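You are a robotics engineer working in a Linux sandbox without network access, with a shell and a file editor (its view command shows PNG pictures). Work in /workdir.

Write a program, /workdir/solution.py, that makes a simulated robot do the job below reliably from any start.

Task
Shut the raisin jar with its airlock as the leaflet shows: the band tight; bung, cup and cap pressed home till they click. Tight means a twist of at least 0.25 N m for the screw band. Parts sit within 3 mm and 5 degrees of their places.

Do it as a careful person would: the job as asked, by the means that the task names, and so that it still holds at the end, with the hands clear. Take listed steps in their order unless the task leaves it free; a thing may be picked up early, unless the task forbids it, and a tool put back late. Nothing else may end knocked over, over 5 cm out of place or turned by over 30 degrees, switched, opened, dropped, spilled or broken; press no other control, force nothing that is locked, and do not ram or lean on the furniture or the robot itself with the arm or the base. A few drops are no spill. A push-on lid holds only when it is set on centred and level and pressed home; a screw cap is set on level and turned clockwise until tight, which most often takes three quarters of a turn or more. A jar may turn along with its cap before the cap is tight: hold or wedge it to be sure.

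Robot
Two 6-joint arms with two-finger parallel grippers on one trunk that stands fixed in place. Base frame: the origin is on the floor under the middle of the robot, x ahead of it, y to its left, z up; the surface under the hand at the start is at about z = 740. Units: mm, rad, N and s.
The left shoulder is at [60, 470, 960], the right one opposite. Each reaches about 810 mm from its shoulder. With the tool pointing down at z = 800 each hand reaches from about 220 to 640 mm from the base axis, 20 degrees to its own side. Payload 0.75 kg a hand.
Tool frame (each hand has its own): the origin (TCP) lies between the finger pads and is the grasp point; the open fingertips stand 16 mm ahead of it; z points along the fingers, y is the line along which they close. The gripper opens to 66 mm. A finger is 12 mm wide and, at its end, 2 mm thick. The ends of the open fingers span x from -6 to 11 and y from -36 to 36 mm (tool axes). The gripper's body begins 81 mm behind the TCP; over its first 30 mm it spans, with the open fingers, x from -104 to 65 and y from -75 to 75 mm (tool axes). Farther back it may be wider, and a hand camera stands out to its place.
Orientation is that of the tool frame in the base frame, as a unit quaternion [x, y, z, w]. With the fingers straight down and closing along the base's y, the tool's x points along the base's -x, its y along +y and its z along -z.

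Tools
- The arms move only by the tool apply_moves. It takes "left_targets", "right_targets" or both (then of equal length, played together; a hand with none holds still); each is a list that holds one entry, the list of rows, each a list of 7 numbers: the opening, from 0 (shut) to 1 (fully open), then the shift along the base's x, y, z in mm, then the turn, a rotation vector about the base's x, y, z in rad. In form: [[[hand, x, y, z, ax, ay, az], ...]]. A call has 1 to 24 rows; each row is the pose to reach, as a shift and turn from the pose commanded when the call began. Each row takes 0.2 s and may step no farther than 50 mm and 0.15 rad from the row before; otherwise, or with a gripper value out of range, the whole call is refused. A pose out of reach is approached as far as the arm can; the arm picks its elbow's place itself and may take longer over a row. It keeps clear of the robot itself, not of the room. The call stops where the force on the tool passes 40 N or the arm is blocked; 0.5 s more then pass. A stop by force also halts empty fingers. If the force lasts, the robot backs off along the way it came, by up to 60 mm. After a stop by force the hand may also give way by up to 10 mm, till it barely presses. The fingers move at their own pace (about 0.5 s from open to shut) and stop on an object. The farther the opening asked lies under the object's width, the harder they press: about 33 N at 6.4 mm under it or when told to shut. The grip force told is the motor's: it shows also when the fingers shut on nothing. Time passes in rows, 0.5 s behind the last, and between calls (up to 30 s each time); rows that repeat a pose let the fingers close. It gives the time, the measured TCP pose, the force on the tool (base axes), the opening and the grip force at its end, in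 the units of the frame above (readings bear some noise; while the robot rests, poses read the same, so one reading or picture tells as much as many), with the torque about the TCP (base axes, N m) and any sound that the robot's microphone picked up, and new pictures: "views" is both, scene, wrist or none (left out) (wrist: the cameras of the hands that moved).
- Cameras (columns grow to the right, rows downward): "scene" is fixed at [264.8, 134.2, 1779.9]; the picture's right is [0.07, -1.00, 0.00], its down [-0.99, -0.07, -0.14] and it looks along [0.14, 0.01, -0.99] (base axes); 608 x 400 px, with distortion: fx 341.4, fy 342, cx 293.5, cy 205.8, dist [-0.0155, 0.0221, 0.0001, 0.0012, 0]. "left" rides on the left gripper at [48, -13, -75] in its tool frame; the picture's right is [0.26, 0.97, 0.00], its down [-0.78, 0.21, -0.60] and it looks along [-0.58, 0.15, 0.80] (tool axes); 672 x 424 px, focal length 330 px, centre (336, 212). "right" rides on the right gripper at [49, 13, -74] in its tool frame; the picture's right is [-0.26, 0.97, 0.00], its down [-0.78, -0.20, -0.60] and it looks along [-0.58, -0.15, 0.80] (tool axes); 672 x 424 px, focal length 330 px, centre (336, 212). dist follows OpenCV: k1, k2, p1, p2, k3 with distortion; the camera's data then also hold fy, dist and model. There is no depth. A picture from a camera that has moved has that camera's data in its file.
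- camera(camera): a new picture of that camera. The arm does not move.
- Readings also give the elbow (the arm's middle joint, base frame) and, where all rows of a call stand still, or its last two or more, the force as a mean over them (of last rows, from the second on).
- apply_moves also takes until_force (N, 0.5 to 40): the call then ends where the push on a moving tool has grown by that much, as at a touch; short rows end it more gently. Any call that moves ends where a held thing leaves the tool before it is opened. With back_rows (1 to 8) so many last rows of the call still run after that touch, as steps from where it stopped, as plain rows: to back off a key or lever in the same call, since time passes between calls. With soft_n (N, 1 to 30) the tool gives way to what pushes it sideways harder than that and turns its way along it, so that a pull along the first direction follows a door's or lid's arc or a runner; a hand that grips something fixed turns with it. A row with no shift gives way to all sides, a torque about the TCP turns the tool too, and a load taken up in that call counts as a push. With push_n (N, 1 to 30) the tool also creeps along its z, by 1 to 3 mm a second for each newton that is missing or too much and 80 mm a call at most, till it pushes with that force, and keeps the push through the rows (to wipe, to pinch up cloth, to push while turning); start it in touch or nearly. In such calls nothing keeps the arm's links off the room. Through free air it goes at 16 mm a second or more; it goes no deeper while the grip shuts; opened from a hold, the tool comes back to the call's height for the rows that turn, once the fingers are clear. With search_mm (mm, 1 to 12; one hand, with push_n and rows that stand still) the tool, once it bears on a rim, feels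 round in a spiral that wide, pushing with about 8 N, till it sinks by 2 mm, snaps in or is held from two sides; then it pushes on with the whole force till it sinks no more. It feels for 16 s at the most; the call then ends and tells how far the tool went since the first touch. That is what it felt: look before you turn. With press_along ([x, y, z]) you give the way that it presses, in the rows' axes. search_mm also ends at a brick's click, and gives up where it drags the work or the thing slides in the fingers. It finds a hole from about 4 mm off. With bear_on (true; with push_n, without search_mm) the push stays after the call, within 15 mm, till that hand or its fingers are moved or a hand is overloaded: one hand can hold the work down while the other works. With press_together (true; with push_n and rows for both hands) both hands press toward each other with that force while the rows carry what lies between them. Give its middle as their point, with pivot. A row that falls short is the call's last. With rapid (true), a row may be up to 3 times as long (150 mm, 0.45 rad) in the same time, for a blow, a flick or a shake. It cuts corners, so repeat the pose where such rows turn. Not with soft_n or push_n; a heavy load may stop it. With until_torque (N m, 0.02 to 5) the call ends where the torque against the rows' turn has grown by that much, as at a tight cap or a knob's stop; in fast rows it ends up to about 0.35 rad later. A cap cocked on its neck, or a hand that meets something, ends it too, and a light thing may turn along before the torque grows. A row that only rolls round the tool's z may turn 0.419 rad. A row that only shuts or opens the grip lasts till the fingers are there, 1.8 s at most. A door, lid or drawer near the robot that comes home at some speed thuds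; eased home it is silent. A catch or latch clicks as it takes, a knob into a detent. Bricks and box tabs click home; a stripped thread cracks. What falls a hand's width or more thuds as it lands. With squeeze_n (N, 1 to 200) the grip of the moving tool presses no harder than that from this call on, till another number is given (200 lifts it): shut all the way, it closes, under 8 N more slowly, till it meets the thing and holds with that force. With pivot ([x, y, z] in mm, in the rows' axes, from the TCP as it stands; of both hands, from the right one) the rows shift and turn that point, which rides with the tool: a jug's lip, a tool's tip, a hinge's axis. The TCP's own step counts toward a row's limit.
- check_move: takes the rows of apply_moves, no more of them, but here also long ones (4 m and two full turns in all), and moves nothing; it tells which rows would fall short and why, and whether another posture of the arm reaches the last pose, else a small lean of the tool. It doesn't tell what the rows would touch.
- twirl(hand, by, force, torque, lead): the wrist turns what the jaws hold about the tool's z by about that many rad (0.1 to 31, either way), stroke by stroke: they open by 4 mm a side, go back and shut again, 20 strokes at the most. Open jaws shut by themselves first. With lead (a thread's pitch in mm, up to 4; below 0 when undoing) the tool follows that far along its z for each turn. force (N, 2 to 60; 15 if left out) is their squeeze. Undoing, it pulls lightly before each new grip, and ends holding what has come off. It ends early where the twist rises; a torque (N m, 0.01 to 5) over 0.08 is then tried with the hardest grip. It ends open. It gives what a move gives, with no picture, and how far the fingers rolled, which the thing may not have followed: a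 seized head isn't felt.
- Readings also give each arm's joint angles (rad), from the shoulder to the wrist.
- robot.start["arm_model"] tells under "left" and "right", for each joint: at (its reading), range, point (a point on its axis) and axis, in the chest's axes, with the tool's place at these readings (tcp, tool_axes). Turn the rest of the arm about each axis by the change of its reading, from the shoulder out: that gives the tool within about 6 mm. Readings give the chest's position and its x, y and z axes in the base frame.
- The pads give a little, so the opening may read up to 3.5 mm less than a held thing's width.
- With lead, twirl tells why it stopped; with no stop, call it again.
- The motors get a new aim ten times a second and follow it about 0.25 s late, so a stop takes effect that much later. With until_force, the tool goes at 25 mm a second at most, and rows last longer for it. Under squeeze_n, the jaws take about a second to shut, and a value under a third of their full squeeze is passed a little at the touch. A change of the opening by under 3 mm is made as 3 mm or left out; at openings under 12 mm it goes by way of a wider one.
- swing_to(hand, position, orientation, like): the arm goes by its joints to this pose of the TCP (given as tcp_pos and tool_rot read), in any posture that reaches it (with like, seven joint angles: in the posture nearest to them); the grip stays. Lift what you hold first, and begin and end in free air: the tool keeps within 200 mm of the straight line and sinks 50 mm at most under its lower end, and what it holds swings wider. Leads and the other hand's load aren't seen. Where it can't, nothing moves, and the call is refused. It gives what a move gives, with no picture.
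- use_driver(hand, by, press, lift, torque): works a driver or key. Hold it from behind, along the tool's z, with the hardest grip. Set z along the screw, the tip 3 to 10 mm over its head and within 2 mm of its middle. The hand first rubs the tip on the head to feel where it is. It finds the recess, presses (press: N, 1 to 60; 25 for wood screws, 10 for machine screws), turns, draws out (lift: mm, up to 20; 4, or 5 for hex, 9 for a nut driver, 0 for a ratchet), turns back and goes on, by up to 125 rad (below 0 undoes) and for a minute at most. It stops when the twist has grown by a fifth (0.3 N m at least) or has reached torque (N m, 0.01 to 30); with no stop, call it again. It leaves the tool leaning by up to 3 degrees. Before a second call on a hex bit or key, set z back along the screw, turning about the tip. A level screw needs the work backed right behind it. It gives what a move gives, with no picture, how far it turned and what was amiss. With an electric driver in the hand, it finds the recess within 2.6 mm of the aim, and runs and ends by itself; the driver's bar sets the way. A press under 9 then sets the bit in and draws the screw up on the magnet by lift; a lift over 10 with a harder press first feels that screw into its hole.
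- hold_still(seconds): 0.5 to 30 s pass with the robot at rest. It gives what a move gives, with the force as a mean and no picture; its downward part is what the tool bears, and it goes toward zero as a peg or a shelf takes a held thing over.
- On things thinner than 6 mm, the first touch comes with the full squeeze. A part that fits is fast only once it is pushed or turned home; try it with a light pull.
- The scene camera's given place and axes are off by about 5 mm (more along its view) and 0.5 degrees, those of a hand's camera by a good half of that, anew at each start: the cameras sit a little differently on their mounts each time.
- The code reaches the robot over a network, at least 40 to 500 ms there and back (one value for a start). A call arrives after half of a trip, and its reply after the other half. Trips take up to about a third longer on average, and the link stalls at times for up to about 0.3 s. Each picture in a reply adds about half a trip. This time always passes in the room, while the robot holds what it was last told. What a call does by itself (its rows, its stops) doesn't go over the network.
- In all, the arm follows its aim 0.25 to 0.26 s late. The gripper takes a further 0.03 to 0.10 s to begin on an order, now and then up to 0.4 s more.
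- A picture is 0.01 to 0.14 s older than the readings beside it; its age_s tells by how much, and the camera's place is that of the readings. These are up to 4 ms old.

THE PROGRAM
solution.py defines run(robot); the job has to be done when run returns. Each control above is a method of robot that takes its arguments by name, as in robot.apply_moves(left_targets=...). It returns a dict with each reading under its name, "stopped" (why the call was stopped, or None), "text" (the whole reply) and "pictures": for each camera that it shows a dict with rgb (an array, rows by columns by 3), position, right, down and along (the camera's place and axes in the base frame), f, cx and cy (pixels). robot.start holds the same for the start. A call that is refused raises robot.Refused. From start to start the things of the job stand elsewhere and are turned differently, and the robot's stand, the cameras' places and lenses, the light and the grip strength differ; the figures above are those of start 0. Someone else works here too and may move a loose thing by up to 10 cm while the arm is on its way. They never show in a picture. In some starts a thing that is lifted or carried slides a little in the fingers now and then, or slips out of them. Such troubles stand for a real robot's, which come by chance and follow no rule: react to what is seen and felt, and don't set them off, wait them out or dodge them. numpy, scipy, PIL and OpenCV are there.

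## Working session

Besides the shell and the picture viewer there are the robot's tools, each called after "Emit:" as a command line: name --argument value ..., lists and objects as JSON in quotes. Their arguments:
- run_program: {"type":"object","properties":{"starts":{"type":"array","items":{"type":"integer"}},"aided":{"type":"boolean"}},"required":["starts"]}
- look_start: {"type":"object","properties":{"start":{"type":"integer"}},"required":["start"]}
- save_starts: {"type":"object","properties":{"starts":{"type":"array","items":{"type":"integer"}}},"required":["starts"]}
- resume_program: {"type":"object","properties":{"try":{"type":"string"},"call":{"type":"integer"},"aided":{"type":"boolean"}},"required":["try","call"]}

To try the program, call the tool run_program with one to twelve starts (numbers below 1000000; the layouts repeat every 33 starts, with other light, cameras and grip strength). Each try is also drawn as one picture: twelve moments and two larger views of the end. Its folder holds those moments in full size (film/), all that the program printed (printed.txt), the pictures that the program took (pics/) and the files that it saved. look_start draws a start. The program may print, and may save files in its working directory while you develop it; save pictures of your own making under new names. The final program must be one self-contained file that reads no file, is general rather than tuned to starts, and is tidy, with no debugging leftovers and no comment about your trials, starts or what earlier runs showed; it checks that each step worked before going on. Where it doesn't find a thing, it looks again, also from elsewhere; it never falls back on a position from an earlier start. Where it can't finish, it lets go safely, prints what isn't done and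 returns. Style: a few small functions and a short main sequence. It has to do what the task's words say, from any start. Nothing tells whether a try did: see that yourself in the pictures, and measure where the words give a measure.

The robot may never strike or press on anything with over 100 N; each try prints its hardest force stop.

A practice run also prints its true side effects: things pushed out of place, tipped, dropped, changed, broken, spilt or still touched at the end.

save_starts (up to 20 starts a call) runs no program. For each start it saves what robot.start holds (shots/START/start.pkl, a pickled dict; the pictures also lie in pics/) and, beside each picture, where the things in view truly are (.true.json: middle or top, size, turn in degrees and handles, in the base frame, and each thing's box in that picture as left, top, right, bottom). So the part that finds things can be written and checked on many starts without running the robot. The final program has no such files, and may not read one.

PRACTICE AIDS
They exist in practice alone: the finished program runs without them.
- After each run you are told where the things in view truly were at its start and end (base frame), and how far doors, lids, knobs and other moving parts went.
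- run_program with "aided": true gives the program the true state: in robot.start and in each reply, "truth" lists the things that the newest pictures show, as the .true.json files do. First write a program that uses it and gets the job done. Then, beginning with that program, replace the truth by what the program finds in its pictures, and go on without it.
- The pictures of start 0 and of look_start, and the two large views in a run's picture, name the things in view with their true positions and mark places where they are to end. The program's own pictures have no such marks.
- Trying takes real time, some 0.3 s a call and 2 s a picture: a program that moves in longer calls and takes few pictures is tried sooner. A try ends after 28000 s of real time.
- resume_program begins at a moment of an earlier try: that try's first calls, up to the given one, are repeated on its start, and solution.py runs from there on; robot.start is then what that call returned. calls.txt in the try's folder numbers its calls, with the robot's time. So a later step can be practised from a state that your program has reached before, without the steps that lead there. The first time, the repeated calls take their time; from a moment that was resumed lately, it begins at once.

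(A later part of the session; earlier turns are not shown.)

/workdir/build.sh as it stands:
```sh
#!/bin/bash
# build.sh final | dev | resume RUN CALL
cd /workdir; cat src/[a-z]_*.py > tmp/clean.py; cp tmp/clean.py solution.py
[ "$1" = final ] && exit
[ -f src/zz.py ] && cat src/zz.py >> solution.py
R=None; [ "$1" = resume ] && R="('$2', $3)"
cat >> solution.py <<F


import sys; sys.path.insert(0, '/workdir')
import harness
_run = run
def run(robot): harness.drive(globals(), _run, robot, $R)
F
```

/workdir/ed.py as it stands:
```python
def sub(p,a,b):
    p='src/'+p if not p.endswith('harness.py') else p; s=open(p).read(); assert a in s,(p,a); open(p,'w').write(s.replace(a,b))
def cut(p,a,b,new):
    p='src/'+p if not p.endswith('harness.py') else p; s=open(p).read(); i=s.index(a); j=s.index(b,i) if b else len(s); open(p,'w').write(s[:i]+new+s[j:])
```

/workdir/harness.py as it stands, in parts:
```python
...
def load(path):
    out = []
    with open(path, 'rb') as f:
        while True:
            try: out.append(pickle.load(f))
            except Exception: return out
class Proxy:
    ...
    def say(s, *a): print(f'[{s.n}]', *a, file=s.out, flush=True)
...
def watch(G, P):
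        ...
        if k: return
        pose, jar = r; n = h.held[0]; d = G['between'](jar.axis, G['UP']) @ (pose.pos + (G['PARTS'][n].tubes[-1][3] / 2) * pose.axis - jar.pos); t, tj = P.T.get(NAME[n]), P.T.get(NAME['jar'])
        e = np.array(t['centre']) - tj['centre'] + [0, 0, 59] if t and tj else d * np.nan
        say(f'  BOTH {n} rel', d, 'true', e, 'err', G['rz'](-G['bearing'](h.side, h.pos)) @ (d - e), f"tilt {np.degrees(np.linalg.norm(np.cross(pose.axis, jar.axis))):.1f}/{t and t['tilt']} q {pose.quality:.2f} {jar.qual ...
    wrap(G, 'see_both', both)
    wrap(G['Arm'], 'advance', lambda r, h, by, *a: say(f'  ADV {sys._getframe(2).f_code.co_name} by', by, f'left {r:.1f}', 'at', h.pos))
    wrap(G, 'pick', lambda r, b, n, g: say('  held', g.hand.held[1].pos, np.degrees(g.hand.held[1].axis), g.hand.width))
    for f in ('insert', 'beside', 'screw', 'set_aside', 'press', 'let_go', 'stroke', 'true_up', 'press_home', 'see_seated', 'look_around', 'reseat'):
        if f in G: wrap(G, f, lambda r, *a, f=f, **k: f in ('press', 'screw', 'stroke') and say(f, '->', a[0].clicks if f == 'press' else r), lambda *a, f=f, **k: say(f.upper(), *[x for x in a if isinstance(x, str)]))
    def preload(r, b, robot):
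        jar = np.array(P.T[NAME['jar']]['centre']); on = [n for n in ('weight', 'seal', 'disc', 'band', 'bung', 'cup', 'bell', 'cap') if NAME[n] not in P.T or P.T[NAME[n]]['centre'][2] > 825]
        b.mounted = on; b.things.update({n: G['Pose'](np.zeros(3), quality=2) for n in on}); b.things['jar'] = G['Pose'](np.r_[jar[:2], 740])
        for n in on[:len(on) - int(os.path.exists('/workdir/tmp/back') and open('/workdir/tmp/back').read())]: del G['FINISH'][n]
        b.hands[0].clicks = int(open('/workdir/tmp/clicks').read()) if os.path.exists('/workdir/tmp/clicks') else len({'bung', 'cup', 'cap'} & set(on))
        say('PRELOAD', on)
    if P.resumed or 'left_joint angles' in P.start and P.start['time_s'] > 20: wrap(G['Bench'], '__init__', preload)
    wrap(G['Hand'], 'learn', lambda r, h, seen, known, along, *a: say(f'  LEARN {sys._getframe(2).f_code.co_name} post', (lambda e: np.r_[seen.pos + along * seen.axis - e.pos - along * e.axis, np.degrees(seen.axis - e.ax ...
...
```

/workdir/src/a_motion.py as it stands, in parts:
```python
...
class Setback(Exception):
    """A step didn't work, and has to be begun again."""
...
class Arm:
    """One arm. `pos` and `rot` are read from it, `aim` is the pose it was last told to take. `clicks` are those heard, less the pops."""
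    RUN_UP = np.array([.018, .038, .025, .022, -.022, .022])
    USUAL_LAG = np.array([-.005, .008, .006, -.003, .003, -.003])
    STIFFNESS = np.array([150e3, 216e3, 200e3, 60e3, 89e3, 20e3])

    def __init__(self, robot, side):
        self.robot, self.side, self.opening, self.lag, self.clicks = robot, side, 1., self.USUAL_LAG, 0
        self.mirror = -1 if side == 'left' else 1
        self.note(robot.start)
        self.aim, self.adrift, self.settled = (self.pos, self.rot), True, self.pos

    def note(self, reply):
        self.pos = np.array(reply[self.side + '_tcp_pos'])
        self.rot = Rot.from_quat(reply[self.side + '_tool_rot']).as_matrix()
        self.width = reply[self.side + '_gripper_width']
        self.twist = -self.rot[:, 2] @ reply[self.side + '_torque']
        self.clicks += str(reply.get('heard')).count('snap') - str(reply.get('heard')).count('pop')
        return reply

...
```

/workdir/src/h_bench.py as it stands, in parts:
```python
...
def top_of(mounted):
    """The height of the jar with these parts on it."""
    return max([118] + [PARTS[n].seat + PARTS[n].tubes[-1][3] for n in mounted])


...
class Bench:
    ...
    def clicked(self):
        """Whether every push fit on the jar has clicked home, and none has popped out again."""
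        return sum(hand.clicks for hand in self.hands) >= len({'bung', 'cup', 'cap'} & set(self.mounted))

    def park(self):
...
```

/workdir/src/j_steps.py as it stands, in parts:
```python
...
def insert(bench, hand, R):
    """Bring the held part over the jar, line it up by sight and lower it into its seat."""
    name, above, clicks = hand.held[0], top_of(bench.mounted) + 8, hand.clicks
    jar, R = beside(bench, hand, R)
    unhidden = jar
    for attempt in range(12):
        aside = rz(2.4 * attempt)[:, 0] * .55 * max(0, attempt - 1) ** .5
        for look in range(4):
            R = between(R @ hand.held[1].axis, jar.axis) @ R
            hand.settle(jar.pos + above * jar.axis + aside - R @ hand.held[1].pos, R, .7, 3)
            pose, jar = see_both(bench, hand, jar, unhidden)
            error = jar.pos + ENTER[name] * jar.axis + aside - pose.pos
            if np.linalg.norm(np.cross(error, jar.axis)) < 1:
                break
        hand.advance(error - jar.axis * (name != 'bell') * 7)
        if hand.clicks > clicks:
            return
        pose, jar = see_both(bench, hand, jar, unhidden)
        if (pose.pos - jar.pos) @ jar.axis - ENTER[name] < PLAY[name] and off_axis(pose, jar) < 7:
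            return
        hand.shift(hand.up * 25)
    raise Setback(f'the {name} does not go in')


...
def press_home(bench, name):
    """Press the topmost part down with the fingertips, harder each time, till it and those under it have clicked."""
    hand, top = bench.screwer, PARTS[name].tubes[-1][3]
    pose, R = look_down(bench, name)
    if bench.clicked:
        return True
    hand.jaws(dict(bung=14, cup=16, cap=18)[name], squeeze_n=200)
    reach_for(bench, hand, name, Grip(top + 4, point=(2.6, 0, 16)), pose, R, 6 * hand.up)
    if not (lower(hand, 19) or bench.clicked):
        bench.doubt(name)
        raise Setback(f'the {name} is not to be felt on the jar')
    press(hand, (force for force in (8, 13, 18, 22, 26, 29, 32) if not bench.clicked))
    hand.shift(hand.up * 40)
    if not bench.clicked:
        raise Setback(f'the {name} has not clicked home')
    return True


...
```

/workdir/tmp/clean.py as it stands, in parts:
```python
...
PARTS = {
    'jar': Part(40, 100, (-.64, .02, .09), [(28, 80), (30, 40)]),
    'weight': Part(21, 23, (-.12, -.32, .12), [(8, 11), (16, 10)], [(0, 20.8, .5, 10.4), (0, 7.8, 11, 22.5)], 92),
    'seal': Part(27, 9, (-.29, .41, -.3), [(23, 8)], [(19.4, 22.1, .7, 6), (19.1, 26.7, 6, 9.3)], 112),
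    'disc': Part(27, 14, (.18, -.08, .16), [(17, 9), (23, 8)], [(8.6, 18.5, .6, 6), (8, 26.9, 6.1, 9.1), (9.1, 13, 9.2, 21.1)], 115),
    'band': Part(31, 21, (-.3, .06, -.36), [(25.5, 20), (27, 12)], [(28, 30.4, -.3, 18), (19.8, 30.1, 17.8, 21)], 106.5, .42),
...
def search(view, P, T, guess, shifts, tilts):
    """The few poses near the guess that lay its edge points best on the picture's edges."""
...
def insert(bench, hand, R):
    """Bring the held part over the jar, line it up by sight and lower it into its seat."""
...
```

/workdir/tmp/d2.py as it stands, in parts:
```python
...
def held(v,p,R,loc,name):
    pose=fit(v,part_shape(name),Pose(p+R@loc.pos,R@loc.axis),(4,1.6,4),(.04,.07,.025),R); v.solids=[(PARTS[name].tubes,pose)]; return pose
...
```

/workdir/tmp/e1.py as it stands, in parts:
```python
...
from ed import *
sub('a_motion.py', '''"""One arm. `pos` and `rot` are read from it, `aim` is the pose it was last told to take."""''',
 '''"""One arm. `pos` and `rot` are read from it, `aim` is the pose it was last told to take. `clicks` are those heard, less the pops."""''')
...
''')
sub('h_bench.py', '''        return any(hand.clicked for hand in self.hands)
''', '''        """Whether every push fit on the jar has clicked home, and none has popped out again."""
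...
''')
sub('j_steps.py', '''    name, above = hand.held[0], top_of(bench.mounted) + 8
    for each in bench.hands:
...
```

```bash
cd /workdir && sed -n '/INSERT/h;${x;p}' runs/026_start52/out.txt >/dev/null; tail -42 runs/026_start52/out.txt | grep -v "settle\|fit \|shows" | cut -c1-220; python3 - <<'E'
import sys; sys.path.insert(0,'/workdir')
import harness
T=harness.load('/workdir/runs/026_start52/tape.pkl')
print([(i,n,r['heard']) for i,(n,k,r) in enumerate(T) if r.get('heard')])
E
```

```text
[772] PICK cap 6 left q [-0.38, 1.33, 0.6, -0.47, 0.82, 0.92] tilt 32 yz 0 skew 0
[789]   ADV reach_for by [  1.2  -2.1 -12.3] left 0.0 at [658.2 188.2 779. ]
[791]   jaws/shut_on t1460.9 [660.1 187.4 779.9] aim [664.5 184.4 792.4] F [-1.9, 1.1, 2.1] T [0.03, -0.05, 0.07] w0.0 q5 -0.99 {'squeeze_n': 15}  
[792] SETBACK the fingers missed the cap
[796] survey jar:0.47(14) cap:0.16(337) block:0.53(18) <jar 408,-86 z740-858 yaw173 tilt0> <cup 409,-85 z871-947 yaw134 tilt0> <bell 407,-84 z913-943 yaw91 tilt0>
[796] LOOK_AROUND cap
[812] SET_ASIDE cap
[812] PICK cap 6 left q [-0.55, 1.19, 1.0, 0.83, 0.27, -1.02] tilt 45 yz 0 skew 0
[822]   ADV reach_for by [  1.3  -0.3 -13.1] left 0.0 at [640.3 178.1 767.3]
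[824]   jaws/shut_on t1528.5 [642.  177.  768.2] aim [648.1 177.1 780.6] F [-4.4, 2.4, 2.6] T [-0.07, -0.05, 0.01] w0.0 q5 1.02 {'squeeze_n': 15}  
[825] SETBACK the fingers missed the cap
[829] survey jar:0.47(14) cap:0.16(339) block:0.54(18) <jar 408,-86 z740-858 yaw173 tilt0> <cup 409,-85 z871-947 yaw134 tilt0> <bell 407,-84 z913-943 yaw91 tilt0>
[829] LOOK_AROUND cap
[845] SET_ASIDE cap
[845] PICK cap 6 left q [-0.4, 1.23, 0.92, -0.85, 0.36, 1.09] tilt 45 yz 0 skew 0
[856]   ADV reach_for by [ -0.5  -1.6 -12.2] left 0.0 at [658.6 187.  772. ]
[858]   jaws/shut_on t1597.8 [659.  186.7 772.1] aim [665.5 185.2 785.4] F [-7.5, 2.7, 2.9] T [0.01, -0.05, 0.1] w0.0 q5 -1.19 {'squeeze_n': 15}  
[859] SETBACK the fingers missed the cap
[862] END <weight 410,-86 z832-855 yaw-15 tilt0> <seal 409,-86 z852-861 yaw14 tilt0> <disc 409,-85 z855-876 yaw-149 tilt0> <band 408,-86 z846-867 yaw-27 tilt0> <bung 409,-85 z867-886 yaw151 tilt0> <bell 407,-84 z913-943 
[(424, 'apply_moves', 'snap'), (494, 'apply_moves', 'snap')]
```

```bash
cd /workdir && python3 - <<'E'
import sys; sys.path.insert(0,'/workdir')
import harness
T=harness.load('/workdir/runs/053_start1038/tape.pkl')
for i in (0,5,11,14,16,30,35,61):
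    print(i,[(t['name'].split()[-1],t['foot_top_z'],t['centre'][2]) for t in T[i][2].get('truth') or [] if t['name'] in('bored bung','airlock cup','vent cap','airlock bell')])
E
for r in 026_start49 035_start75 025_start46 030_start60; do echo $r; tail -1 runs/$r/out.txt | grep -o "<\(bung\|cup\|cap\)[^>]*>" | tr '\n' ' '; echo; done
grep -h "DOWN \(bung\|cup\)" runs/047*/out.txt | grep -o "<\(bung\|cup\)[^>]*>" | awk '{print $1,$3}' | sort | uniq -c
```

```text
0 [('cap', [939.0, 951.0], 945.0), ('cap', [939.0, 951.0], 945.0), ('cap', [939.0, 951.0], 945.0)]
5 [('cap', [939.0, 951.0], 945.0)]
11 [('bung', [868.0, 887.0], 877.0), ('cup', [872.0, 948.0], 910.0), ('cap', [939.0, 951.0], 945.0)]
14 [('bung', [868.0, 887.0], 877.0), ('cup', [872.0, 948.0], 910.0), ('cap', [939.0, 951.0], 945.0)]
16 [('bung', [868.0, 887.0], 877.0), ('cup', [872.0, 948.0], 910.0), ('cap', [939.0, 951.0], 945.0)]
30 [('bung', [866.0, 885.0], 876.0), ('cup', [871.0, 947.0], 909.0), ('cap', [938.0, 950.0], 944.0)]
35 [('bung', [866.0, 885.0], 876.0), ('cup', [871.0, 947.0], 909.0), ('cap', [938.0, 950.0], 944.0)]
61 [('bung', [866.0, 885.0], 876.0), ('cup', [871.0, 947.0], 909.0), ('cap', [938.0, 950.0], 944.0)]
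026_start49
<bung 342,60 z868-887 yaw-114 tilt0> <cap 342,60 z939-951 yaw117 tilt0> <cup 342,60 z872-948 yaw179 tilt0> 
035_start75
<bung 427,-162 z868-887 yaw65 tilt0> <cap 427,-162 z939-951 yaw-91 tilt0> <cup 427,-162 z872-948 yaw140 tilt0> 
025_start46
<bung 324,112 z867-886 yaw54 tilt0> <cap 324,112 z939-951 yaw-96 tilt0> <cup 324,112 z871-947 yaw178 tilt0> 
030_start60
<bung 412,157 z867-886 yaw-81 tilt0> <cap 412,157 z939-951 yaw86 tilt0> <cup 412,157 z871-947 yaw157 tilt0> 
     12 <bung z868-887
     12 <cup z872-948
```

```bash
cd /workdir && for f in $(grep -l PRELOAD runs/*/out.txt); do echo $f $(grep -o "PRELOAD.*" $f | cut -c1-90) $(grep -o "'heard': '[^']*'" $f | tr '\n' ' '); done; ls runs/053_start1038 runs/051_start1038; cat runs/051_start1038/printed.txt | head; sed -n 625,652p runs/051_start1038/calls.txt | tr '\n' ';'
```

```text
runs/049_start1019/out.txt PRELOAD []
runs/050_start1019/out.txt PRELOAD []
runs/052_start1038/out.txt PRELOAD ['weight', 'seal', 'disc', 'band', 'bung', 'cup', 'bell', 'cap']
runs/053_start1038/out.txt PRELOAD ['weight', 'seal', 'disc', 'band', 'bung', 'cup', 'bell', 'cap']
runs/051_start1038:
calls.txt
film
film.png
pics
printed.txt
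solution.py

runs/053_start1038:
calls.txt
film
film.png
fits.pkl
out.txt
pics
printed.txt
solution.py
tape.pkl
the jar is no longer there
625 1183.9 s apply_moves;626 1185.6 s apply_moves;627 1187.6 s apply_moves;628 1188.0 s camera;629 1191.2 s apply_moves;630 1191.6 s camera;631 1193.4 s apply_moves;632 1194.6 s apply_moves;633 1195.0 s camera;634 1197.5 s apply_moves;635 1199.2 s apply_moves;636 1203.0 s apply_moves;637 1205.1 s apply_moves;638 1205.4 s camera;639 1208.8 s apply_moves;640 1210.9 s apply_moves;641 1212.9 s apply_moves;642 1213.3 s camera;643 1216.7 s apply_moves;644 1218.8 s apply_moves;645 1219.1 s camera;646 1221.7 s apply_moves;647 1223.0 s apply_moves;648 1224.2 s apply_moves;649 1225.5 s apply_moves;650 1226.6 s apply_moves;651 1226.9 s camera;652 1229.5 s apply_moves;
```

```bash
cd /workdir && tail -3 runs/050_start1019/out.txt | cut -c1-400; grep -c . runs/050_start1019/out.txt; grep "PICK\|SETBACK" runs/050_start1019/out.txt | cut -c1-80; ls -d runs/*/ | awk -F_ '{print $1}' | uniq -c | awk '$1==1{printf "%s ",$2}'; echo; for d in runs/0{0,1,2,3,4}*/; do f=$d/out.txt; [ -f $f ] && head -1 $d/calls.txt | grep -qv "^1 " && echo $d $(head -1 $d/calls.txt) $(grep -c heard $f); done | head -30; head -3 runs/053_start1038/calls.txt; head -3 runs/051_start1038/calls.txt
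```

```text
[204]   shows disc True [0.25999999046325684, -0.09000000357627869, 0.18000000715255737] like0.98
[204]   DOWN disc tilt 0.3 q0.57 z115.2 <disc 364,-67 z855-876 yaw5 tilt0> <jar 364,-67 z740-858 yaw171 tilt0>
[206] END <weight 365,-67 z832-855 yaw108 tilt0> <seal 364,-67 z852-861 yaw10 tilt0> <disc 364,-67 z855-876 yaw5 tilt0> <band 332,-197 z740-761 yaw35 tilt0> <bung 348,160 z740-759 yaw144 tilt0> <bell 433,173 z740-770 yaw-60 tilt0> <cap 407,-213 z740-752 yaw-165 tilt0> <block 590,-170 z740-760 yaw-90 tilt0> <cup 617,138 z739-773 yaw-117 tilt90> <jar 364,-67 z740-858 yaw171 tilt0>
258
[31] PICK weight 16 left q [-0.91, 0.92, 1.3, 0.06, 0.64, -0.16] tilt 16 yz 0 sk
[82] PICK seal 4.5 left q [-0.93, 0.89, 1.42, 0.07, 0.56, -0.2] tilt 16 yz 0 ske
[145] PICK disc 15 right q [0.55, 0.98, 1.15, -0.0, 1.01, 0.03] tilt 0 yz 0 skew
runs/002 runs/004 runs/005 runs/006 runs/008 runs/009 runs/010 runs/011 runs/012 runs/013 runs/019 runs/020 runs/022 runs/027 runs/028 runs/029 runs/044 runs/045 runs/046 runs/049 runs/050 runs/052 runs/053 
1 2.5 s swing_to
2 2.9 s camera
3 5.0 s swing_to
1 2.5 s swing_to
2 2.9 s camera
3 5.0 s swing_tohead: cannot open 'runs/044_start16//calls.txt' for reading: No such file or directory
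```

```bash
cd /workdir && for n in 004 005 006 008 009 010 011 012 013 019 020 022 027 028 029 044 045 046; do for d in runs/${n}_*; do echo $d calls $(wc -l < $d/calls.txt 2>/dev/null) heard $(grep -o "heard.\{0,14\}" $d/out.txt 2>/dev/null | tr '\n' ' ') first $(head -1 $d/calls.txt 2>/dev/null); done; done 2>&1 | cut -c1-200; wc -l runs/053_start1038/calls.txt runs/050_start1019/calls.txt
```

```text
runs/004_start0 calls 14 heard first 1 2.4 s apply_moves
runs/005_start0 calls 72 heard first 1 2.4 s apply_moves
runs/006_start0 calls 85 heard first 1 2.2 s apply_moves
runs/008_start5 calls 91 heard first 1 2.4 s swing_to
runs/009_start0 calls 96 heard first 1 2.3 s swing_to
runs/010_start0 calls 100 heard first 1 2.3 s swing_to
runs/011_start0 calls 80 heard first 1 2.3 s swing_to
runs/012_start0 calls 202 heard first 1 2.3 s swing_to
runs/013_start0 calls 239 heard first 1 2.3 s swing_to
runs/019_start3 calls 165 heard first 1 2.5 s swing_to
runs/020_start3 calls 109 heard first 1 2.5 s swing_to
runs/022_start0 calls 407 heard heard': 'snap'} first 1 2.1 s swing_to
runs/027_start53 calls 492 heard first 1 2.3 s swing_to
runs/028_start53 calls 450 heard first 1 2.3 s swing_to
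runs/029_start13 calls 141 heard first 1 1.6 s swing_to
bash: line 409: runs/044_start16/calls.txt: No such file or directory
runs/044_start16 calls heard first
runs/045_start16 calls 15 heard first 1 2.5 s swing_to
runs/046_start1 calls 43 heard first 1 2.3 s swing_to
  888 runs/053_start1038/calls.txt
  351 runs/050_start1019/calls.txt
 1239 total
```

```bash
cd /workdir && cat > tmp/snapf2.py <<'E'
import glob,re,collections
C=collections.defaultdict(list)
for f in sorted(glob.glob('runs/0[2-4]*/out.txt')):
    if f<'runs/025': continue
    part=None;k=0;prev=0
    for l in open(f):
        m=re.search(r'\] PRESS_HOME (\w+)',l)
        if m: part=m[1]
        if re.search(r'\] PRESS$',l.strip()): k=0;prev=0
        if 'follow/press ' in l and part:
            k+=1; F=float(re.search(r'F \[(.*?)\]',l)[1].split(',')[2])
            if 'snap' in l and k>1: C[part].append((k,round(prev),round(F)))
            if 'stopped' in l: print(f,l[:150])
            prev=F
for p,v in C.items(): print(p,collections.Counter(x[0] for x in v),'prev max',sorted(x[1] for x in v)[-6:],'at',sorted(x[2] for x in v)[-8:])
E
python3 tmp/snapf2.py
```

```text
Traceback (most recent call last):
  File "/workdir/tmp/snapf2.py", line 11, in <module>
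    k+=1; F=float(re.search(r'F \[(.*?)\]',l)[1].split(',')[2])
                  ~~~~~~~~~~~~~~~~~~~~~~~~~~~~~~~~~~~~~~~~~^^^
IndexError: list index out of range
```

```bash
cd /workdir && sed -i "s/\[1\].split(',')\[2\]/[1].replace(',',' ').split()[2]/" tmp/snapf2.py && python3 tmp/snapf2.py
```

```text
runs/025_start37/out.txt [648]   follow/press t1052.7 [424.8 249.7 885.7] aim [424.8 249.7 885.7] F [-4.   3.2  6.9] T [-0.04, 0.05, 0.06] w14.2 q5 0.04  stopped in row 2 (lef
runs/025_start37/out.txt [670]   follow/press t1091.4 [428.3 251.1 885.8] aim [428.3 251.1 885.8] F [-3.6  3.3  7.6] T [-0.07, 0.06, 0.04] w14.0 q5 0.04  stopped in row 2 (lef
runs/025_start37/out.txt [765]   follow/press t1256.5 [427.  253.4 885.7] aim [427.  253.4 885.7] F [-3.8  2.1  7.5] T [-0.08, 0.02, 0.06] w14.0 q5 0.03  stopped in row 2 (lef
bung Counter({3: 58, 4: 8, 2: 4}) prev max [21, 21, 22, 22, 22, 22] at [26, 26, 26, 26, 27, 27, 29, 29]
cup Counter({2: 51, 3: 4}) prev max [15, 15, 16, 16, 17, 18] at [20, 21, 21, 21, 21, 21, 22, 23]
cap Counter({2: 11, 4: 4, 3: 2}) prev max [18, 21, 26, 26, 27, 28] at [16, 19, 20, 21, 21, 21, 24, 24]
```

```bash
cd /workdir && cat > tmp/e2.py <<'E'
import sys; sys.path.insert(0,'/workdir')
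from ed import *
sub('a_motion.py', ''' `clicks` are those heard, less the pops."""''', '"""')
sub('a_motion.py', "self.lag, self.clicks = robot, side, 1., self.USUAL_LAG, 0", "self.lag, self.sounds = robot, side, 1., self.USUAL_LAG, ''")
sub('a_motion.py', '''        self.clicks += str(reply.get('heard')).count('snap') - str(reply.get('heard')).count('pop')
''', '''        self.sounds += str(reply.get('heard') or '')
''')
sub('h_bench.py', '''        return sum(hand.clicks for hand in self.hands) >= len({'bung', 'cup', 'cap'} & set(self.mounted))
''', '''        return self.heard('snap') - self.heard('pop') >= len({'bung', 'cup', 'cap'} & set(self.mounted))

    def heard(self, sound):
        """How often this sound has been heard."""
        return sum(hand.sounds.count(sound) for hand in self.hands)
''')
sub('j_steps.py', "name, above, clicks = hand.held[0], top_of(bench.mounted) + 8, hand.clicks", "name, above, snaps = hand.held[0], top_of(bench.mounted) + 8, bench.heard('snap')")
sub('j_steps.py', "if hand.clicks > clicks:", "if bench.heard('snap') > snaps:")
sub('j_steps.py', '''till it and those under it have clicked."""
    hand, top = bench.screwer, PARTS[name].tubes[-1][3]
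''', '''till it and those under it have clicked.
    A part that has popped out may go back without a sound; then it is enough that the full push makes nothing pop."""
    hand, top, pops = bench.screwer, PARTS[name].tubes[-1][3], bench.heard('pop')
''')
sub('j_steps.py', "(8, 13, 18, 22, 26, 29, 32) if", "(8, 13, 18, 22, 26) if")
sub('j_steps.py', "    if not bench.clicked:\n        raise Setback(f'the {name} has not", "    if not (bench.clicked or bench.heard('pop') == pops > 0):\n        raise Setback(f'the {name} has not")
sub('harness.py', "a[0].clicks if f == 'press'", "a[0].sounds if f == 'press'")
cut('harness.py', "        b.hands[0].clicks", "        say('PRELOAD'", "        b.hands[0].sounds = open('/workdir/tmp/sounds').read() if os.path.exists('/workdir/tmp/sounds') else 'snap' * len({'bung', 'cup', 'cap'} & set(on))\n")
E
python3 tmp/e2.py && rm tmp/clicks && echo snapsnapsnappop > tmp/sounds && ./build.sh dev && sed -n '/^def press(/,/^def way_to_jar/p;/^def press_home/,/^def look_around/p' src/j_steps.py
```

```text
def press(hand, forces):
    """Push straight down with these forces in turn, and let up again."""
    (p, R), start = hand.aim, hand.pos
    for force in forces:
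        here = p + hand.up * ((hand.pos - start) @ hand.up)
        hand.follow([hand.pressing(here, R, -force * hand.up)], step=2.5)
    hand.follow([(p + hand.up * ((hand.pos - start) @ hand.up + 7), R)], step=5)


def way_to_jar(bench, name):
def press_home(bench, name):
    """Press the topmost part down with the fingertips, harder each time, till it and those under it have clicked.
    A part that has popped out may go back without a sound; then it is enough that the full push makes nothing pop."""
    hand, top, pops = bench.screwer, PARTS[name].tubes[-1][3], bench.heard('pop')
    pose, R = look_down(bench, name)
    if bench.clicked:
        return True
    hand.jaws(dict(bung=14, cup=16, cap=18)[name], squeeze_n=200)
    reach_for(bench, hand, name, Grip(top + 4, point=(2.6, 0, 16)), pose, R, 6 * hand.up)
    if not (lower(hand, 19) or bench.clicked):
        bench.doubt(name)
        raise Setback(f'the {name} is not to be felt on the jar')
    press(hand, (force for force in (8, 13, 18, 22, 26) if not bench.clicked))
    hand.shift(hand.up * 40)
    if not (bench.clicked or bench.heard('pop') == pops > 0):
        raise Setback(f'the {name} has not clicked home')
    return True


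def look_around(bench, names):
```

Emit:
resume_program --try "051_start1038" --call 676 --aided true

```text
start 1038: the program ran to its end; ended at 1325 s after 33 calls; force stops 0; side effects: none; picture: runs/054_start1038/film.png
truly, at the start (base frame, mm): raisin jar middle [538.0, -164.0, 799.0], turned 128.0 degrees; stoneware weight middle [438.0, 7.0, 752.0], turned 175.0 degrees; jar seal middle [359.0, -265.0, 745.0], turned 10.0 degrees; lid disc middle [620.0, 53.0, 750.0], turned 23.0 degrees; airlock bell middle [483.0, -75.0, 755.0], turned -98.0 degrees; screw band middle [478.0, -318.0, 750.0], turned 66.0 degrees; bored bung middle [442.0, -145.0, 749.0], turned 69.0 degrees; airlock cup middle [674.0, -59.0, 756.0], turned 85.0 degrees; vent cap middle [364.0, -84.0, 746.0], turned 26.0 degrees; airlock block middle [590.0, -270.0, 750.0], turned -90.0 degrees; dried starter pack middle [385.0, 175.0, 748.0], turned -4.0 degrees; salt pack middle [495.0, 175.0, 748.0], turned 5.0 degrees; mill deck middle [540.0, -693.0, 758.0], turned -90.0 degrees; deck rest middle [540.0, -693.0, 746.0], turned -90.0 degrees; brown mailer right inner wall middle [451.0, 279.0, 741.0], turned to -0.0 degrees (shut 90.0, open 0.0); notched side panel middle [664.0, -702.0, 783.0], turned -90.0 degrees
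truly, at the end (base frame, mm): raisin jar middle [442.0, -175.0, 799.0], turned 72.0 degrees; lid disc middle [442.0, -175.0, 866.0], turned -55.0 degrees; screw band middle [442.0, -175.0, 857.0], turned -63.0 degrees; vent cap middle [442.0, -175.0, 945.0], turned 70.0 degrees; brown mailer left front ear middle [370.0, 582.0, 741.0], turned to -0.0 degrees (shut 90.0, open 0.0); brown mailer front wall middle [369.0, 470.0, 741.0], turned to 0.0 degrees (shut 90.0, open 0.0); brown mailer left outer wall middle [451.0, 594.0, 741.0], turned to -0.0 degrees (shut 90.0, open 0.0); brown mailer left wall top middle [451.0, 628.0, 741.0], turned to -0.0 degrees (shut 90.0, open 0.0); brown mailer middle [451.0, 470.0, 741.0], turned -90.0 degrees; brown mailer left inner wall middle [451.0, 661.0, 741.0], turned to -0.0 degrees (shut 90.0, open 0.0); brown mailer right front ear middle [370.0, 358.0, 741.0], turned to -0.0 degrees (shut 90.0, open 0.0); brown mailer left back ear middle [532.0, 582.0, 741.0], turned to 0.0 degrees (shut 90.0, open 0.0); brown mailer back wall middle [533.0, 470.0, 741.0], turned to -0.0 degrees (shut 90.0, open 0.0); brown mailer right outer wall middle [451.0, 346.0, 741.0], turned to -0.0 degrees (shut 90.0, open 0.0); mill deck middle [540.0, -693.0, 758.0], turned -90.0 degrees; brown mailer right wall top middle [451.0, 312.0, 741.0], turned to -0.0 degrees (shut 90.0, open 0.0)
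truly, parts that move: brown mailer right inner wall turns from 90 (shut) to 0 (open) degrees: -0 at the start, -0 to -0 on the way, -0 at the end; brown mailer left front ear turns from 90 (shut) to 0 (open) degrees: -0 at the start, -0 to -0 on the way, -0 at the end; brown mailer front wall turns from 90 (shut) to 0 (open) degrees: 0 at the start, 0 to 0 on the way, 0 at the end; brown mailer left outer wall turns from 90 (shut) to 0 (open) degrees: -0 at the start, -0 to -0 on the way, -0 at the end; brown mailer left wall top turns from 90 (shut) to 0 (open) degrees: -0 at the start, -0 to -0 on the way, -0 at the end; brown mailer left inner wall turns from 90 (shut) to 0 (open) degrees: -0 at the start, -0 to -0 on the way, -0 at the end; brown mailer right front ear turns from 90 (shut) to 0 (open) degrees: -0 at the start, -0 to -0 on the way, -0 at the end; brown mailer left back ear turns from 90 (shut) to 0 (open) degrees: 0 at the start, 0 to 0 on the way, 0 at the end
```

```bash
cd /workdir; grep -v "settle\|fit \|shows" runs/054_start1038/out.txt | cut -c1-260 | tail -16; grep "fit \(cap\|jar\)" runs/054_start1038/out.txt | cut -c1-200; python3 - <<'E'
import sys; sys.path.insert(0,'/workdir')
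import harness
T=harness.load('/workdir/runs/054_start1038/tape.pkl')
for i,(n,k,r) in enumerate(T):
    x=[(t['name'].split()[-1],t['foot_top_z'],t['centre']) for t in r.get('truth') or [] if t['name'] in('bored bung','airlock cup','vent cap','airlock bell')]
    if x: print(i,x[:3])
E
```

```text
[5] survey jar:0.34(6) block:0.66 <jar 442,-175 z740-858 yaw72 tilt0>  <cap 442,-175 z939-951 yaw69 tilt0>
[6] survey jar:0.34(6) block:0.66 <jar 442,-175 z740-858 yaw72 tilt0>  <cap 442,-175 z939-951 yaw69 tilt0>
[6] PRESS_HOME cap
[11]   DOWN cap tilt 2.9 q0.67 z199.9 <cap 442,-175 z939-951 yaw69 tilt0> <jar 442,-175 z740-858 yaw72 tilt0>
[12]   jaws/press_home t1295.7 [ 437.6 -170.4  995.2] aim [ 436.3 -167.7 1002. ] F [2.9, 2.7, 2.5] T [-0.01, 0.09, 0.1] w17.6 q5 -0.00 {'squeeze_n': 200}  
[17]   ADV reach_for by [ 1.2 -0.8 -5. ] left 0.0 at [ 439.6 -169.3  970.3]
[20]   ADV lower by [ -0.  -0. -19.] left 17.6 at [ 438.9 -168.1  968.2]
[20] PRESS
[21]   follow/press t1307.8 [ 437.8 -168.8  967.8] aim [ 438.1 -171.8  961.7] F [-5.5, -2.2, 10.2] T [0.08, -0.03, -0.05] w17.9 q5 -0.00   
[22]   follow/press t1309.5 [ 437.1 -167.3  967. ] aim [ 436.7 -172.9  953.7] F [-4.2, -1.4, 17.5] T [0.06, 0.0, 0.09] w17.9 q5 -0.00   
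[23]   follow/press t1311.2 [ 436.9 -167.1  966.6] aim [ 435.  -174.2  945.4] F [-3.2, -0.1, 21.3] T [-0.03, -0.12, 0.04] w17.9 q5 -0.00   
[24]   follow/press t1312.7 [ 437.8 -167.1  966.1] aim [ 433.7 -175.3  939. ] F [6.5, 5.8, 31.6] T [-0.1, 0.14, 0.05] w17.9 q5 -0.00   
[25]   follow/press t1314.1 [ 437.7 -167.5  966. ] aim [ 432.3 -176.4  932.6] F [4.7, 4.7, 35.2] T [0.02, 0.14, 0.06] w17.9 q5 -0.00   
[26]   follow/press t1317.0 [ 436.3 -170.1  968.5] aim [ 440.3 -170.1  978.7] F [-3.9, -1.8, 0.7] T [-0.05, 0.1, 0.08] w17.6 q5 -0.00   
[26] press -> 
[29] END   <disc 442,-175 z855-876 yaw-55 tilt0> <band 442,-175 z846-867 yaw-63 tilt0> <bung 442,-175 z868-887 yaw73 tilt0>  <cap 442,-175 z939-951 yaw70 tilt0> <block 590,-270 z740-760 yaw-90 tilt0> <cup 442,-175 z872-948 yaw-83 tilt0> <jar 442,-175 z740-858 
[11]   fit jar r14 [ 436.6 -167.1  859.3] d [-0.4  3.9  1.3] ax [ 0.9 -2.8] q0.43 <jar 442,-175 z740-858 yaw72 tilt0>
[11]   fit cap r2 [ 437.8 -171.1  939.9] d [-0.1 -0.1  0.2] ax [ 0.6 -2.9] q0.67 <cap 442,-175 z939-951 yaw69 tilt0>
[15]   fit cap r4 [ 438.4 -172.1  940.1] d [ 0.6 -1.   0.2] ax [ 0.3 -2.9] q0.61 <cap 442,-175 z939-951 yaw69 tilt0>
[18]   fit cap r1.5 [ 438.5 -172.4  939.9] d [ 0.1 -0.3 -0.3] ax [ 0.2 -3. ] q0.64 <cap 442,-175 z939-951 yaw69 tilt0>
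0 [('cap', [939.0, 951.0], [442.0, -175.0, 945.0]), ('cap', [939.0, 951.0], [442.0, -175.0, 945.0]), ('cap', [939.0, 951.0], [442.0, -175.0, 945.0])]
1 [('cap', [939.0, 951.0], [442.0, -175.0, 945.0])]
2 [('cap', [939.0, 951.0], [442.0, -175.0, 945.0])]
3 [('cap', [939.0, 951.0], [442.0, -175.0, 945.0])]
4 [('cap', [939.0, 951.0], [442.0, -175.0, 945.0])]
5 [('cap', [939.0, 951.0], [442.0, -175.0, 945.0])]
6 [('cap', [939.0, 951.0], [442.0, -175.0, 945.0])]
7 [('cap', [939.0, 951.0], [442.0, -175.0, 945.0])]
8 [('cap', [939.0, 951.0], [442.0, -175.0, 945.0])]
9 [('cap', [939.0, 951.0], [442.0, -175.0, 945.0])]
10 [('cap', [939.0, 951.0], [442.0, -175.0, 945.0])]
11 [('bung', [868.0, 887.0], [442.0, -175.0, 877.0]), ('cup', [872.0, 948.0], [442.0, -175.0, 910.0]), ('cap', [939.0, 951.0], [442.0, -175.0, 945.0])]
12 [('bung', [868.0, 887.0], [442.0, -175.0, 877.0]), ('cup', [872.0, 948.0], [442.0, -175.0, 910.0]), ('cap', [939.0, 951.0], [442.0, -175.0, 945.0])]
13 [('bung', [868.0, 887.0], [442.0, -175.0, 877.0]), ('cup', [872.0, 948.0], [442.0, -175.0, 910.0]), ('cap', [939.0, 951.0], [442.0, -175.0, 945.0])]
14 [('bung', [868.0, 887.0], [442.0, -175.0, 877.0]), ('cup', [872.0, 948.0], [442.0, -175.0, 910.0]), ('cap', [939.0, 951.0], [442.0, -175.0, 945.0])]
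15 [('bung', [868.0, 887.0], [442.0, -175.0, 877.0]), ('cup', [872.0, 948.0], [442.0, -175.0, 910.0]), ('cap', [939.0, 951.0], [442.0, -175.0, 945.0])]
16 [('bung', [868.0, 887.0], [442.0, -175.0, 877.0]), ('cup', [872.0, 948.0], [442.0, -175.0, 910.0]), ('cap', [939.0, 951.0], [442.0, -175.0, 945.0])]
17 [('bung', [868.0, 887.0], [442.0, -175.0, 877.0]), ('cup', [872.0, 948.0], [442.0, -175.0, 910.0]), ('cap', [939.0, 951.0], [442.0, -175.0, 945.0])]
18 [('bung', [868.0, 887.0], [442.0, -175.0, 877.0]), ('cup', [872.0, 948.0], [442.0, -175.0, 910.0]), ('cap', [939.0, 951.0], [442.0, -175.0, 945.0])]
19 [('bung', [867.0, 887.0], [442.0, -175.0, 877.0]), ('cup', [871.0, 948.0], [443.0, -174.0, 910.0]), ('cap', [938.0, 951.0], [443.0, -173.0, 945.0])]
20 [('bung', [867.0, 887.0], [442.0, -175.0, 877.0]), ('cup', [871.0, 948.0], [442.0, -174.0, 910.0]), ('cap', [938.0, 951.0], [442.0, -174.0, 945.0])]
21 [('bung', [867.0, 887.0], [442.0, -175.0, 877.0]), ('cup', [871.0, 948.0], [442.0, -175.0, 910.0]), ('cap', [938.0, 951.0], [441.0, -175.0, 945.0])]
22 [('bung', [867.0, 887.0], [442.0, -175.0, 877.0]), ('cup', [870.0, 948.0], [441.0, -174.0, 909.0]), ('cap', [937.0, 951.0], [440.0, -173.0, 944.0])]
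23 [('bung', [866.0, 887.0], [442.0, -175.0, 876.0]), ('cup', [870.0, 948.0], [441.0, -174.0, 909.0]), ('cap', [937.0, 951.0], [440.0, -173.0, 944.0])]
24 [('bung', [866.0, 886.0], [442.0, -175.0, 876.0]), ('cup', [870.0, 947.0], [441.0, -174.0, 909.0]), ('cap', [937.0, 951.0], [441.0, -173.0, 944.0])]
25 [('bung', [866.0, 886.0], [442.0, -175.0, 876.0]), ('cup', [870.0, 947.0], [441.0, -174.0, 909.0]), ('cap', [937.0, 951.0], [441.0, -174.0, 944.0])]
26 [('bung', [867.0, 887.0], [442.0, -175.0, 877.0]), ('cup', [871.0, 949.0], [441.0, -176.0, 910.0]), ('cap', [938.0, 952.0], [440.0, -176.0, 945.0])]
27 [('bung', [868.0, 887.0], [442.0, -175.0, 877.0]), ('cup', [872.0, 948.0], [442.0, -175.0, 910.0]), ('cap', [939.0, 951.0], [442.0, -175.0, 945.0])]
28 [('bung', [868.0, 887.0], [442.0, -175.0, 877.0]), ('cup', [872.0, 948.0], [442.0, -175.0, 910.0]), ('cap', [939.0, 951.0], [442.0, -175.0, 945.0])]
29 [('bung', [868.0, 887.0], [442.0, -175.0, 877.0]), ('cup', [872.0, 948.0], [442.0, -175.0, 910.0]), ('cap', [939.0, 951.0], [442.0, -175.0, 945.0])]
```

```bash
cd /workdir && cat > tmp/tiltpop.py <<'E'
import sys,glob,re; sys.path.insert(0,'/workdir')
import harness, numpy as np
for run,a,b in (('053_start1038',17,30),('047_start1006',748,756),('047_start1011',582,589),('047_start1012',628,634),('042_start114',638,646),('042_start273',693,701),('041_start202',702,708),('041_start221',623,629)):
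    T=harness.load(f'runs/{run}/tape.pkl'); print(run)
    for i in range(a,b):
        n,k,r=T[i]; t={t['name']:t for t in r.get('truth') or []}
        if n!='apply_moves' or 'vent cap' not in t or 'raisin jar' not in t: continue
        side='left' if 'left_targets' in k else 'right'; c=t['vent cap']
        print('  ',i,np.subtract(c['centre'],t['raisin jar']['centre'])[:2],'cap',c['foot_top_z'],c['tilt'],'bung',t.get('bored bung',{}).get('foot_top_z'),'tcp',r[side+'_tcp_pos'],'F',r[side+'_force'],r.get('heard') or '')
E
python3 tmp/tiltpop.py
```

```text
053_start1038
   17 [0. 2.] cap [938.0, 952.0] 2 bung [867.0, 887.0] tcp [441.2, -167.4, 968.2] F [5.7, 4.8, 10.0] 
   18 [-1.  2.] cap [938.0, 952.0] 2 bung [867.0, 887.0] tcp [440.2, -167.2, 967.9] F [4.8, 4.9, 12.1] 
   19 [-2.  1.] cap [938.0, 952.0] 2 bung [867.0, 887.0] tcp [438.7, -168.2, 967.9] F [1.1, -0.2, 6.5] 
   20 [-3.  1.] cap [937.0, 951.0] 3 bung [867.0, 887.0] tcp [437.7, -168.3, 967.4] F [-5.4, -2.7, 13.2] 
   21 [-2.  2.] cap [937.0, 951.0] 3 bung [866.0, 887.0] tcp [438.6, -167.6, 967.0] F [-1.6, 0.6, 18.8] 
   22 [-3.  1.] cap [937.0, 951.0] 3 bung [866.0, 887.0] tcp [437.2, -168.1, 966.6] F [-5.6, -2.9, 23.8] 
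   23 [-2.  2.] cap [937.0, 951.0] 2 bung [866.0, 886.0] tcp [439.1, -167.7, 966.3] F [2.4, 3.0, 30.4] 
   24 [-2.  1.] cap [937.0, 951.0] 2 bung [866.0, 886.0] tcp [439.3, -167.9, 966.1] F [6.8, 5.7, 38.0] 
   25 [-1.  2.] cap [937.0, 951.0] 2 bung [866.0, 886.0] tcp [439.2, -167.8, 967.3] F [1.2, 0.2, 3.5] 
   26 [0. 0.] cap [938.0, 950.0] 0 bung [866.0, 885.0] tcp [438.5, -168.9, 1032.7] F [-6.5, -6.0, -4.4] 
   28 [0. 0.] cap [938.0, 950.0] 0 bung [866.0, 885.0] tcp [297.8, -555.6, 1045.6] F [0.2, 1.2, -3.8] 
047_start1006
   748 [0. 1.] cap [939.0, 951.0] 0 bung [867.0, 886.0] tcp [306.3, -59.1, 970.7] F [0.6, 0.9, 2.8] 
   749 [0. 1.] cap [938.0, 950.0] 0 bung [866.0, 886.0] tcp [306.1, -59.0, 969.2] F [3.4, 2.6, 10.8] snap
   750 [0. 1.] cap [938.0, 950.0] 0 bung [866.0, 886.0] tcp [306.0, -59.1, 969.2] F [3.5, 4.7, 11.5] 
   751 [0. 0.] cap [938.0, 950.0] 0 bung [867.0, 886.0] tcp [305.8, -59.5, 969.4] F [-0.3, -0.8, 4.3] 
   752 [0. 0.] cap [937.0, 950.0] 0 bung [866.0, 886.0] tcp [305.6, -59.7, 969.1] F [1.2, -1.9, 12.6] pop
   753 [0. 0.] cap [937.0, 950.0] 0 bung [866.0, 885.0] tcp [305.7, -59.4, 969.0] F [4.7, 4.4, 20.5] snap
   754 [0. 0.] cap [937.0, 950.0] 0 bung [866.0, 885.0] tcp [305.4, -59.5, 968.5] F [1.0, -1.7, 22.6] 
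   755 [0. 0.] cap [938.0, 950.0] 0 bung [866.0, 885.0] tcp [303.6, -61.0, 969.6] F [-2.7, -4.4, -1.5] 
047_start1011
   582 [-1.  0.] cap [938.0, 951.0] 0 bung [866.0, 886.0] tcp [483.8, -181.8, 966.6] F [6.7, 4.5, 12.2] 
   583 [-1.  0.] cap [938.0, 950.0] 0 bung [866.0, 886.0] tcp [483.9, -182.3, 965.5] F [7.0, 3.3, 11.2] snap
   584 [-1. -1.] cap [938.0, 950.0] 0 bung [866.0, 886.0] tcp [483.5, -182.6, 965.6] F [-2.8, -1.9, 4.5] 
   585 [-1. -1.] cap [937.0, 950.0] 1 bung [866.0, 886.0] tcp [483.0, -182.8, 965.6] F [-2.4, -2.9, 13.2] pop
   586 [-1. -1.] cap [937.0, 950.0] 0 bung [866.0, 885.0] tcp [483.3, -182.7, 965.6] F [0.5, -0.1, 21.1] snap
   587 [-1. -1.] cap [937.0, 950.0] 0 bung [866.0, 885.0] tcp [483.4, -182.8, 965.6] F [2.7, 1.3, 25.4] 
   588 [-1. -1.] cap [938.0, 950.0] 0 bung [866.0, 885.0] tcp [482.0, -183.7, 965.8] F [-6.7, -5.1, -1.0] 
047_start1012
   628 [0. 0.] cap [939.0, 951.0] 0 bung [866.0, 886.0] tcp [342.1, -105.8, 965.8] F [2.4, 3.2, 7.6] 
   629 [0. 0.] cap [938.0, 950.0] 0 bung [866.0, 886.0] tcp [342.4, -105.7, 964.7] F [4.3, 3.1, 11.7] snap
   630 [0. 0.] cap [938.0, 950.0] 0 bung [867.0, 886.0] tcp [342.0, -106.1, 964.7] F [2.5, 2.1, 6.7] 
   631 [0. 0.] cap [937.0, 950.0] 0 bung [866.0, 885.0] tcp [342.0, -106.2, 964.4] F [0.6, 0.3, 13.7] pop
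   632 [0. 0.] cap [937.0, 950.0] 0 bung [866.0, 885.0] tcp [342.3, -106.1, 964.4] F [2.6, 0.1, 20.9] snap
   633 [0. 0.] cap [937.0, 950.0] 0 bung [866.0, 885.0] tcp [342.3, -106.3, 964.4] F [0.8, -1.4, 25.0] 
042_start114
   638 [0. 1.] cap [939.0, 951.0] 0 bung [867.0, 886.0] tcp [421.5, -175.9, 968.3] F [5.1, 2.7, 10.7] 
   639 [0. 1.] cap [938.0, 950.0] 0 bung [866.0, 886.0] tcp [421.5, -175.8, 967.4] F [3.0, 2.9, 12.1] snap
   640 [0. 1.] cap [938.0, 950.0] 0 bung [867.0, 886.0] tcp [421.1, -176.1, 967.5] F [1.1, 1.9, 7.0] 
   641 [0. 1.] cap [938.0, 950.0] 0 bung [866.0, 886.0] tcp [421.1, -175.9, 967.3] F [3.3, 1.2, 15.9] 
   642 [0. 1.] cap [938.0, 950.0] 0 bung [866.0, 886.0] tcp [421.0, -175.9, 967.2] F [4.5, 2.4, 22.8] 
   643 [0. 1.] cap [937.0, 950.0] 0 bung [866.0, 885.0] tcp [421.0, -175.9, 966.9] F [4.1, 2.0, 27.3] pop
   644 [0. 1.] cap [938.0, 950.0] 0 bung [866.0, 885.0] tcp [418.6, -177.7, 968.0] F [-0.4, -0.5, 0.5] snap
   645 [0. 1.] cap [938.0, 950.0] 0 bung [866.0, 885.0] tcp [418.0, -178.5, 997.2] F [-0.6, -1.3, -4.9] 
042_start273
   693 [1. 1.] cap [938.0, 951.0] 1 bung [867.0, 886.0] tcp [421.8, -168.2, 968.0] F [3.5, 2.3, 9.6] 
   694 [1. 1.] cap [937.0, 950.0] 1 bung [867.0, 886.0] tcp [422.3, -168.0, 967.1] F [4.2, 2.8, 11.3] snap
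   695 [1. 1.] cap [937.0, 950.0] 1 bung [867.0, 886.0] tcp [421.8, -168.4, 967.1] F [0.5, -0.8, 5.2] 
   696 [1. 1.] cap [937.0, 950.0] 1 bung [866.0, 886.0] tcp [421.9, -168.2, 966.9] F [3.1, 2.7, 16.1] 
   697 [1. 1.] cap [937.0, 950.0] 1 bung [866.0, 886.0] tcp [421.9, -168.2, 966.8] F [4.3, 3.8, 21.2] 
   698 [0. 1.] cap [937.0, 950.0] 1 bung [866.0, 885.0] tcp [421.6, -168.4, 966.4] F [1.4, 0.7, 26.0] pop
   699 [1. 0.] cap [938.0, 950.0] 0 bung [866.0, 885.0] tcp [420.0, -170.1, 967.5] F [-1.9, -1.5, 0.6] snap
   700 [1. 0.] cap [938.0, 950.0] 0 bung [866.0, 885.0] tcp [418.8, -170.2, 998.5] F [-2.2, -2.0, -4.1] 
041_start202
   702 [0. 0.] cap [938.0, 950.0] 0 bung [867.0, 886.0] tcp [461.1, 172.0, 964.8] F [-3.2, 1.6, 4.4] 
   703 [0. 0.] cap [938.0, 950.0] 0 bung [866.0, 886.0] tcp [461.3, 172.1, 964.6] F [-4.1, 1.9, 13.1] 
   704 [1. 0.] cap [938.0, 950.0] 0 bung [866.0, 886.0] tcp [461.6, 172.0, 964.5] F [4.2, -3.9, 21.7] 
   705 [1. 0.] cap [937.0, 950.0] 0 bung [866.0, 885.0] tcp [461.6, 172.1, 964.3] F [4.7, -5.2, 28.0] pop
   706 [1. 0.] cap [938.0, 950.0] 0 bung [866.0, 885.0] tcp [459.5, 173.8, 964.9] F [-5.6, 4.2, -1.2] snap
   707 [1. 0.] cap [938.0, 950.0] 0 bung [866.0, 885.0] tcp [459.5, 173.8, 998.7] F [-3.9, 3.4, -3.3] 
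041_start221
   623 [0. 0.] cap [938.0, 950.0] 0 bung [867.0, 886.0] tcp [420.6, -152.0, 965.0] F [3.8, 1.4, 8.3] 
   624 [0. 0.] cap [938.0, 950.0] 0 bung [866.0, 886.0] tcp [420.8, -151.9, 965.0] F [3.8, 3.5, 11.5] 
   625 [ 0. -1.] cap [938.0, 950.0] 0 bung [867.0, 886.0] tcp [420.3, -152.4, 965.0] F [-1.1, -0.9, 4.0] 
   626 [ 0. -1.] cap [937.0, 950.0] 1 bung [866.0, 886.0] tcp [419.9, -152.7, 964.9] F [-1.7, -2.3, 12.5] pop
   627 [ 0. -1.] cap [937.0, 950.0] 0 bung [866.0, 885.0] tcp [420.1, -152.4, 964.9] F [-2.0, -3.7, 16.0] snap
   628 [ 0. -1.] cap [937.0, 950.0] 0 bung [866.0, 885.0] tcp [420.2, -152.5, 964.9] F [0.3, -0.5, 23.7] 
```

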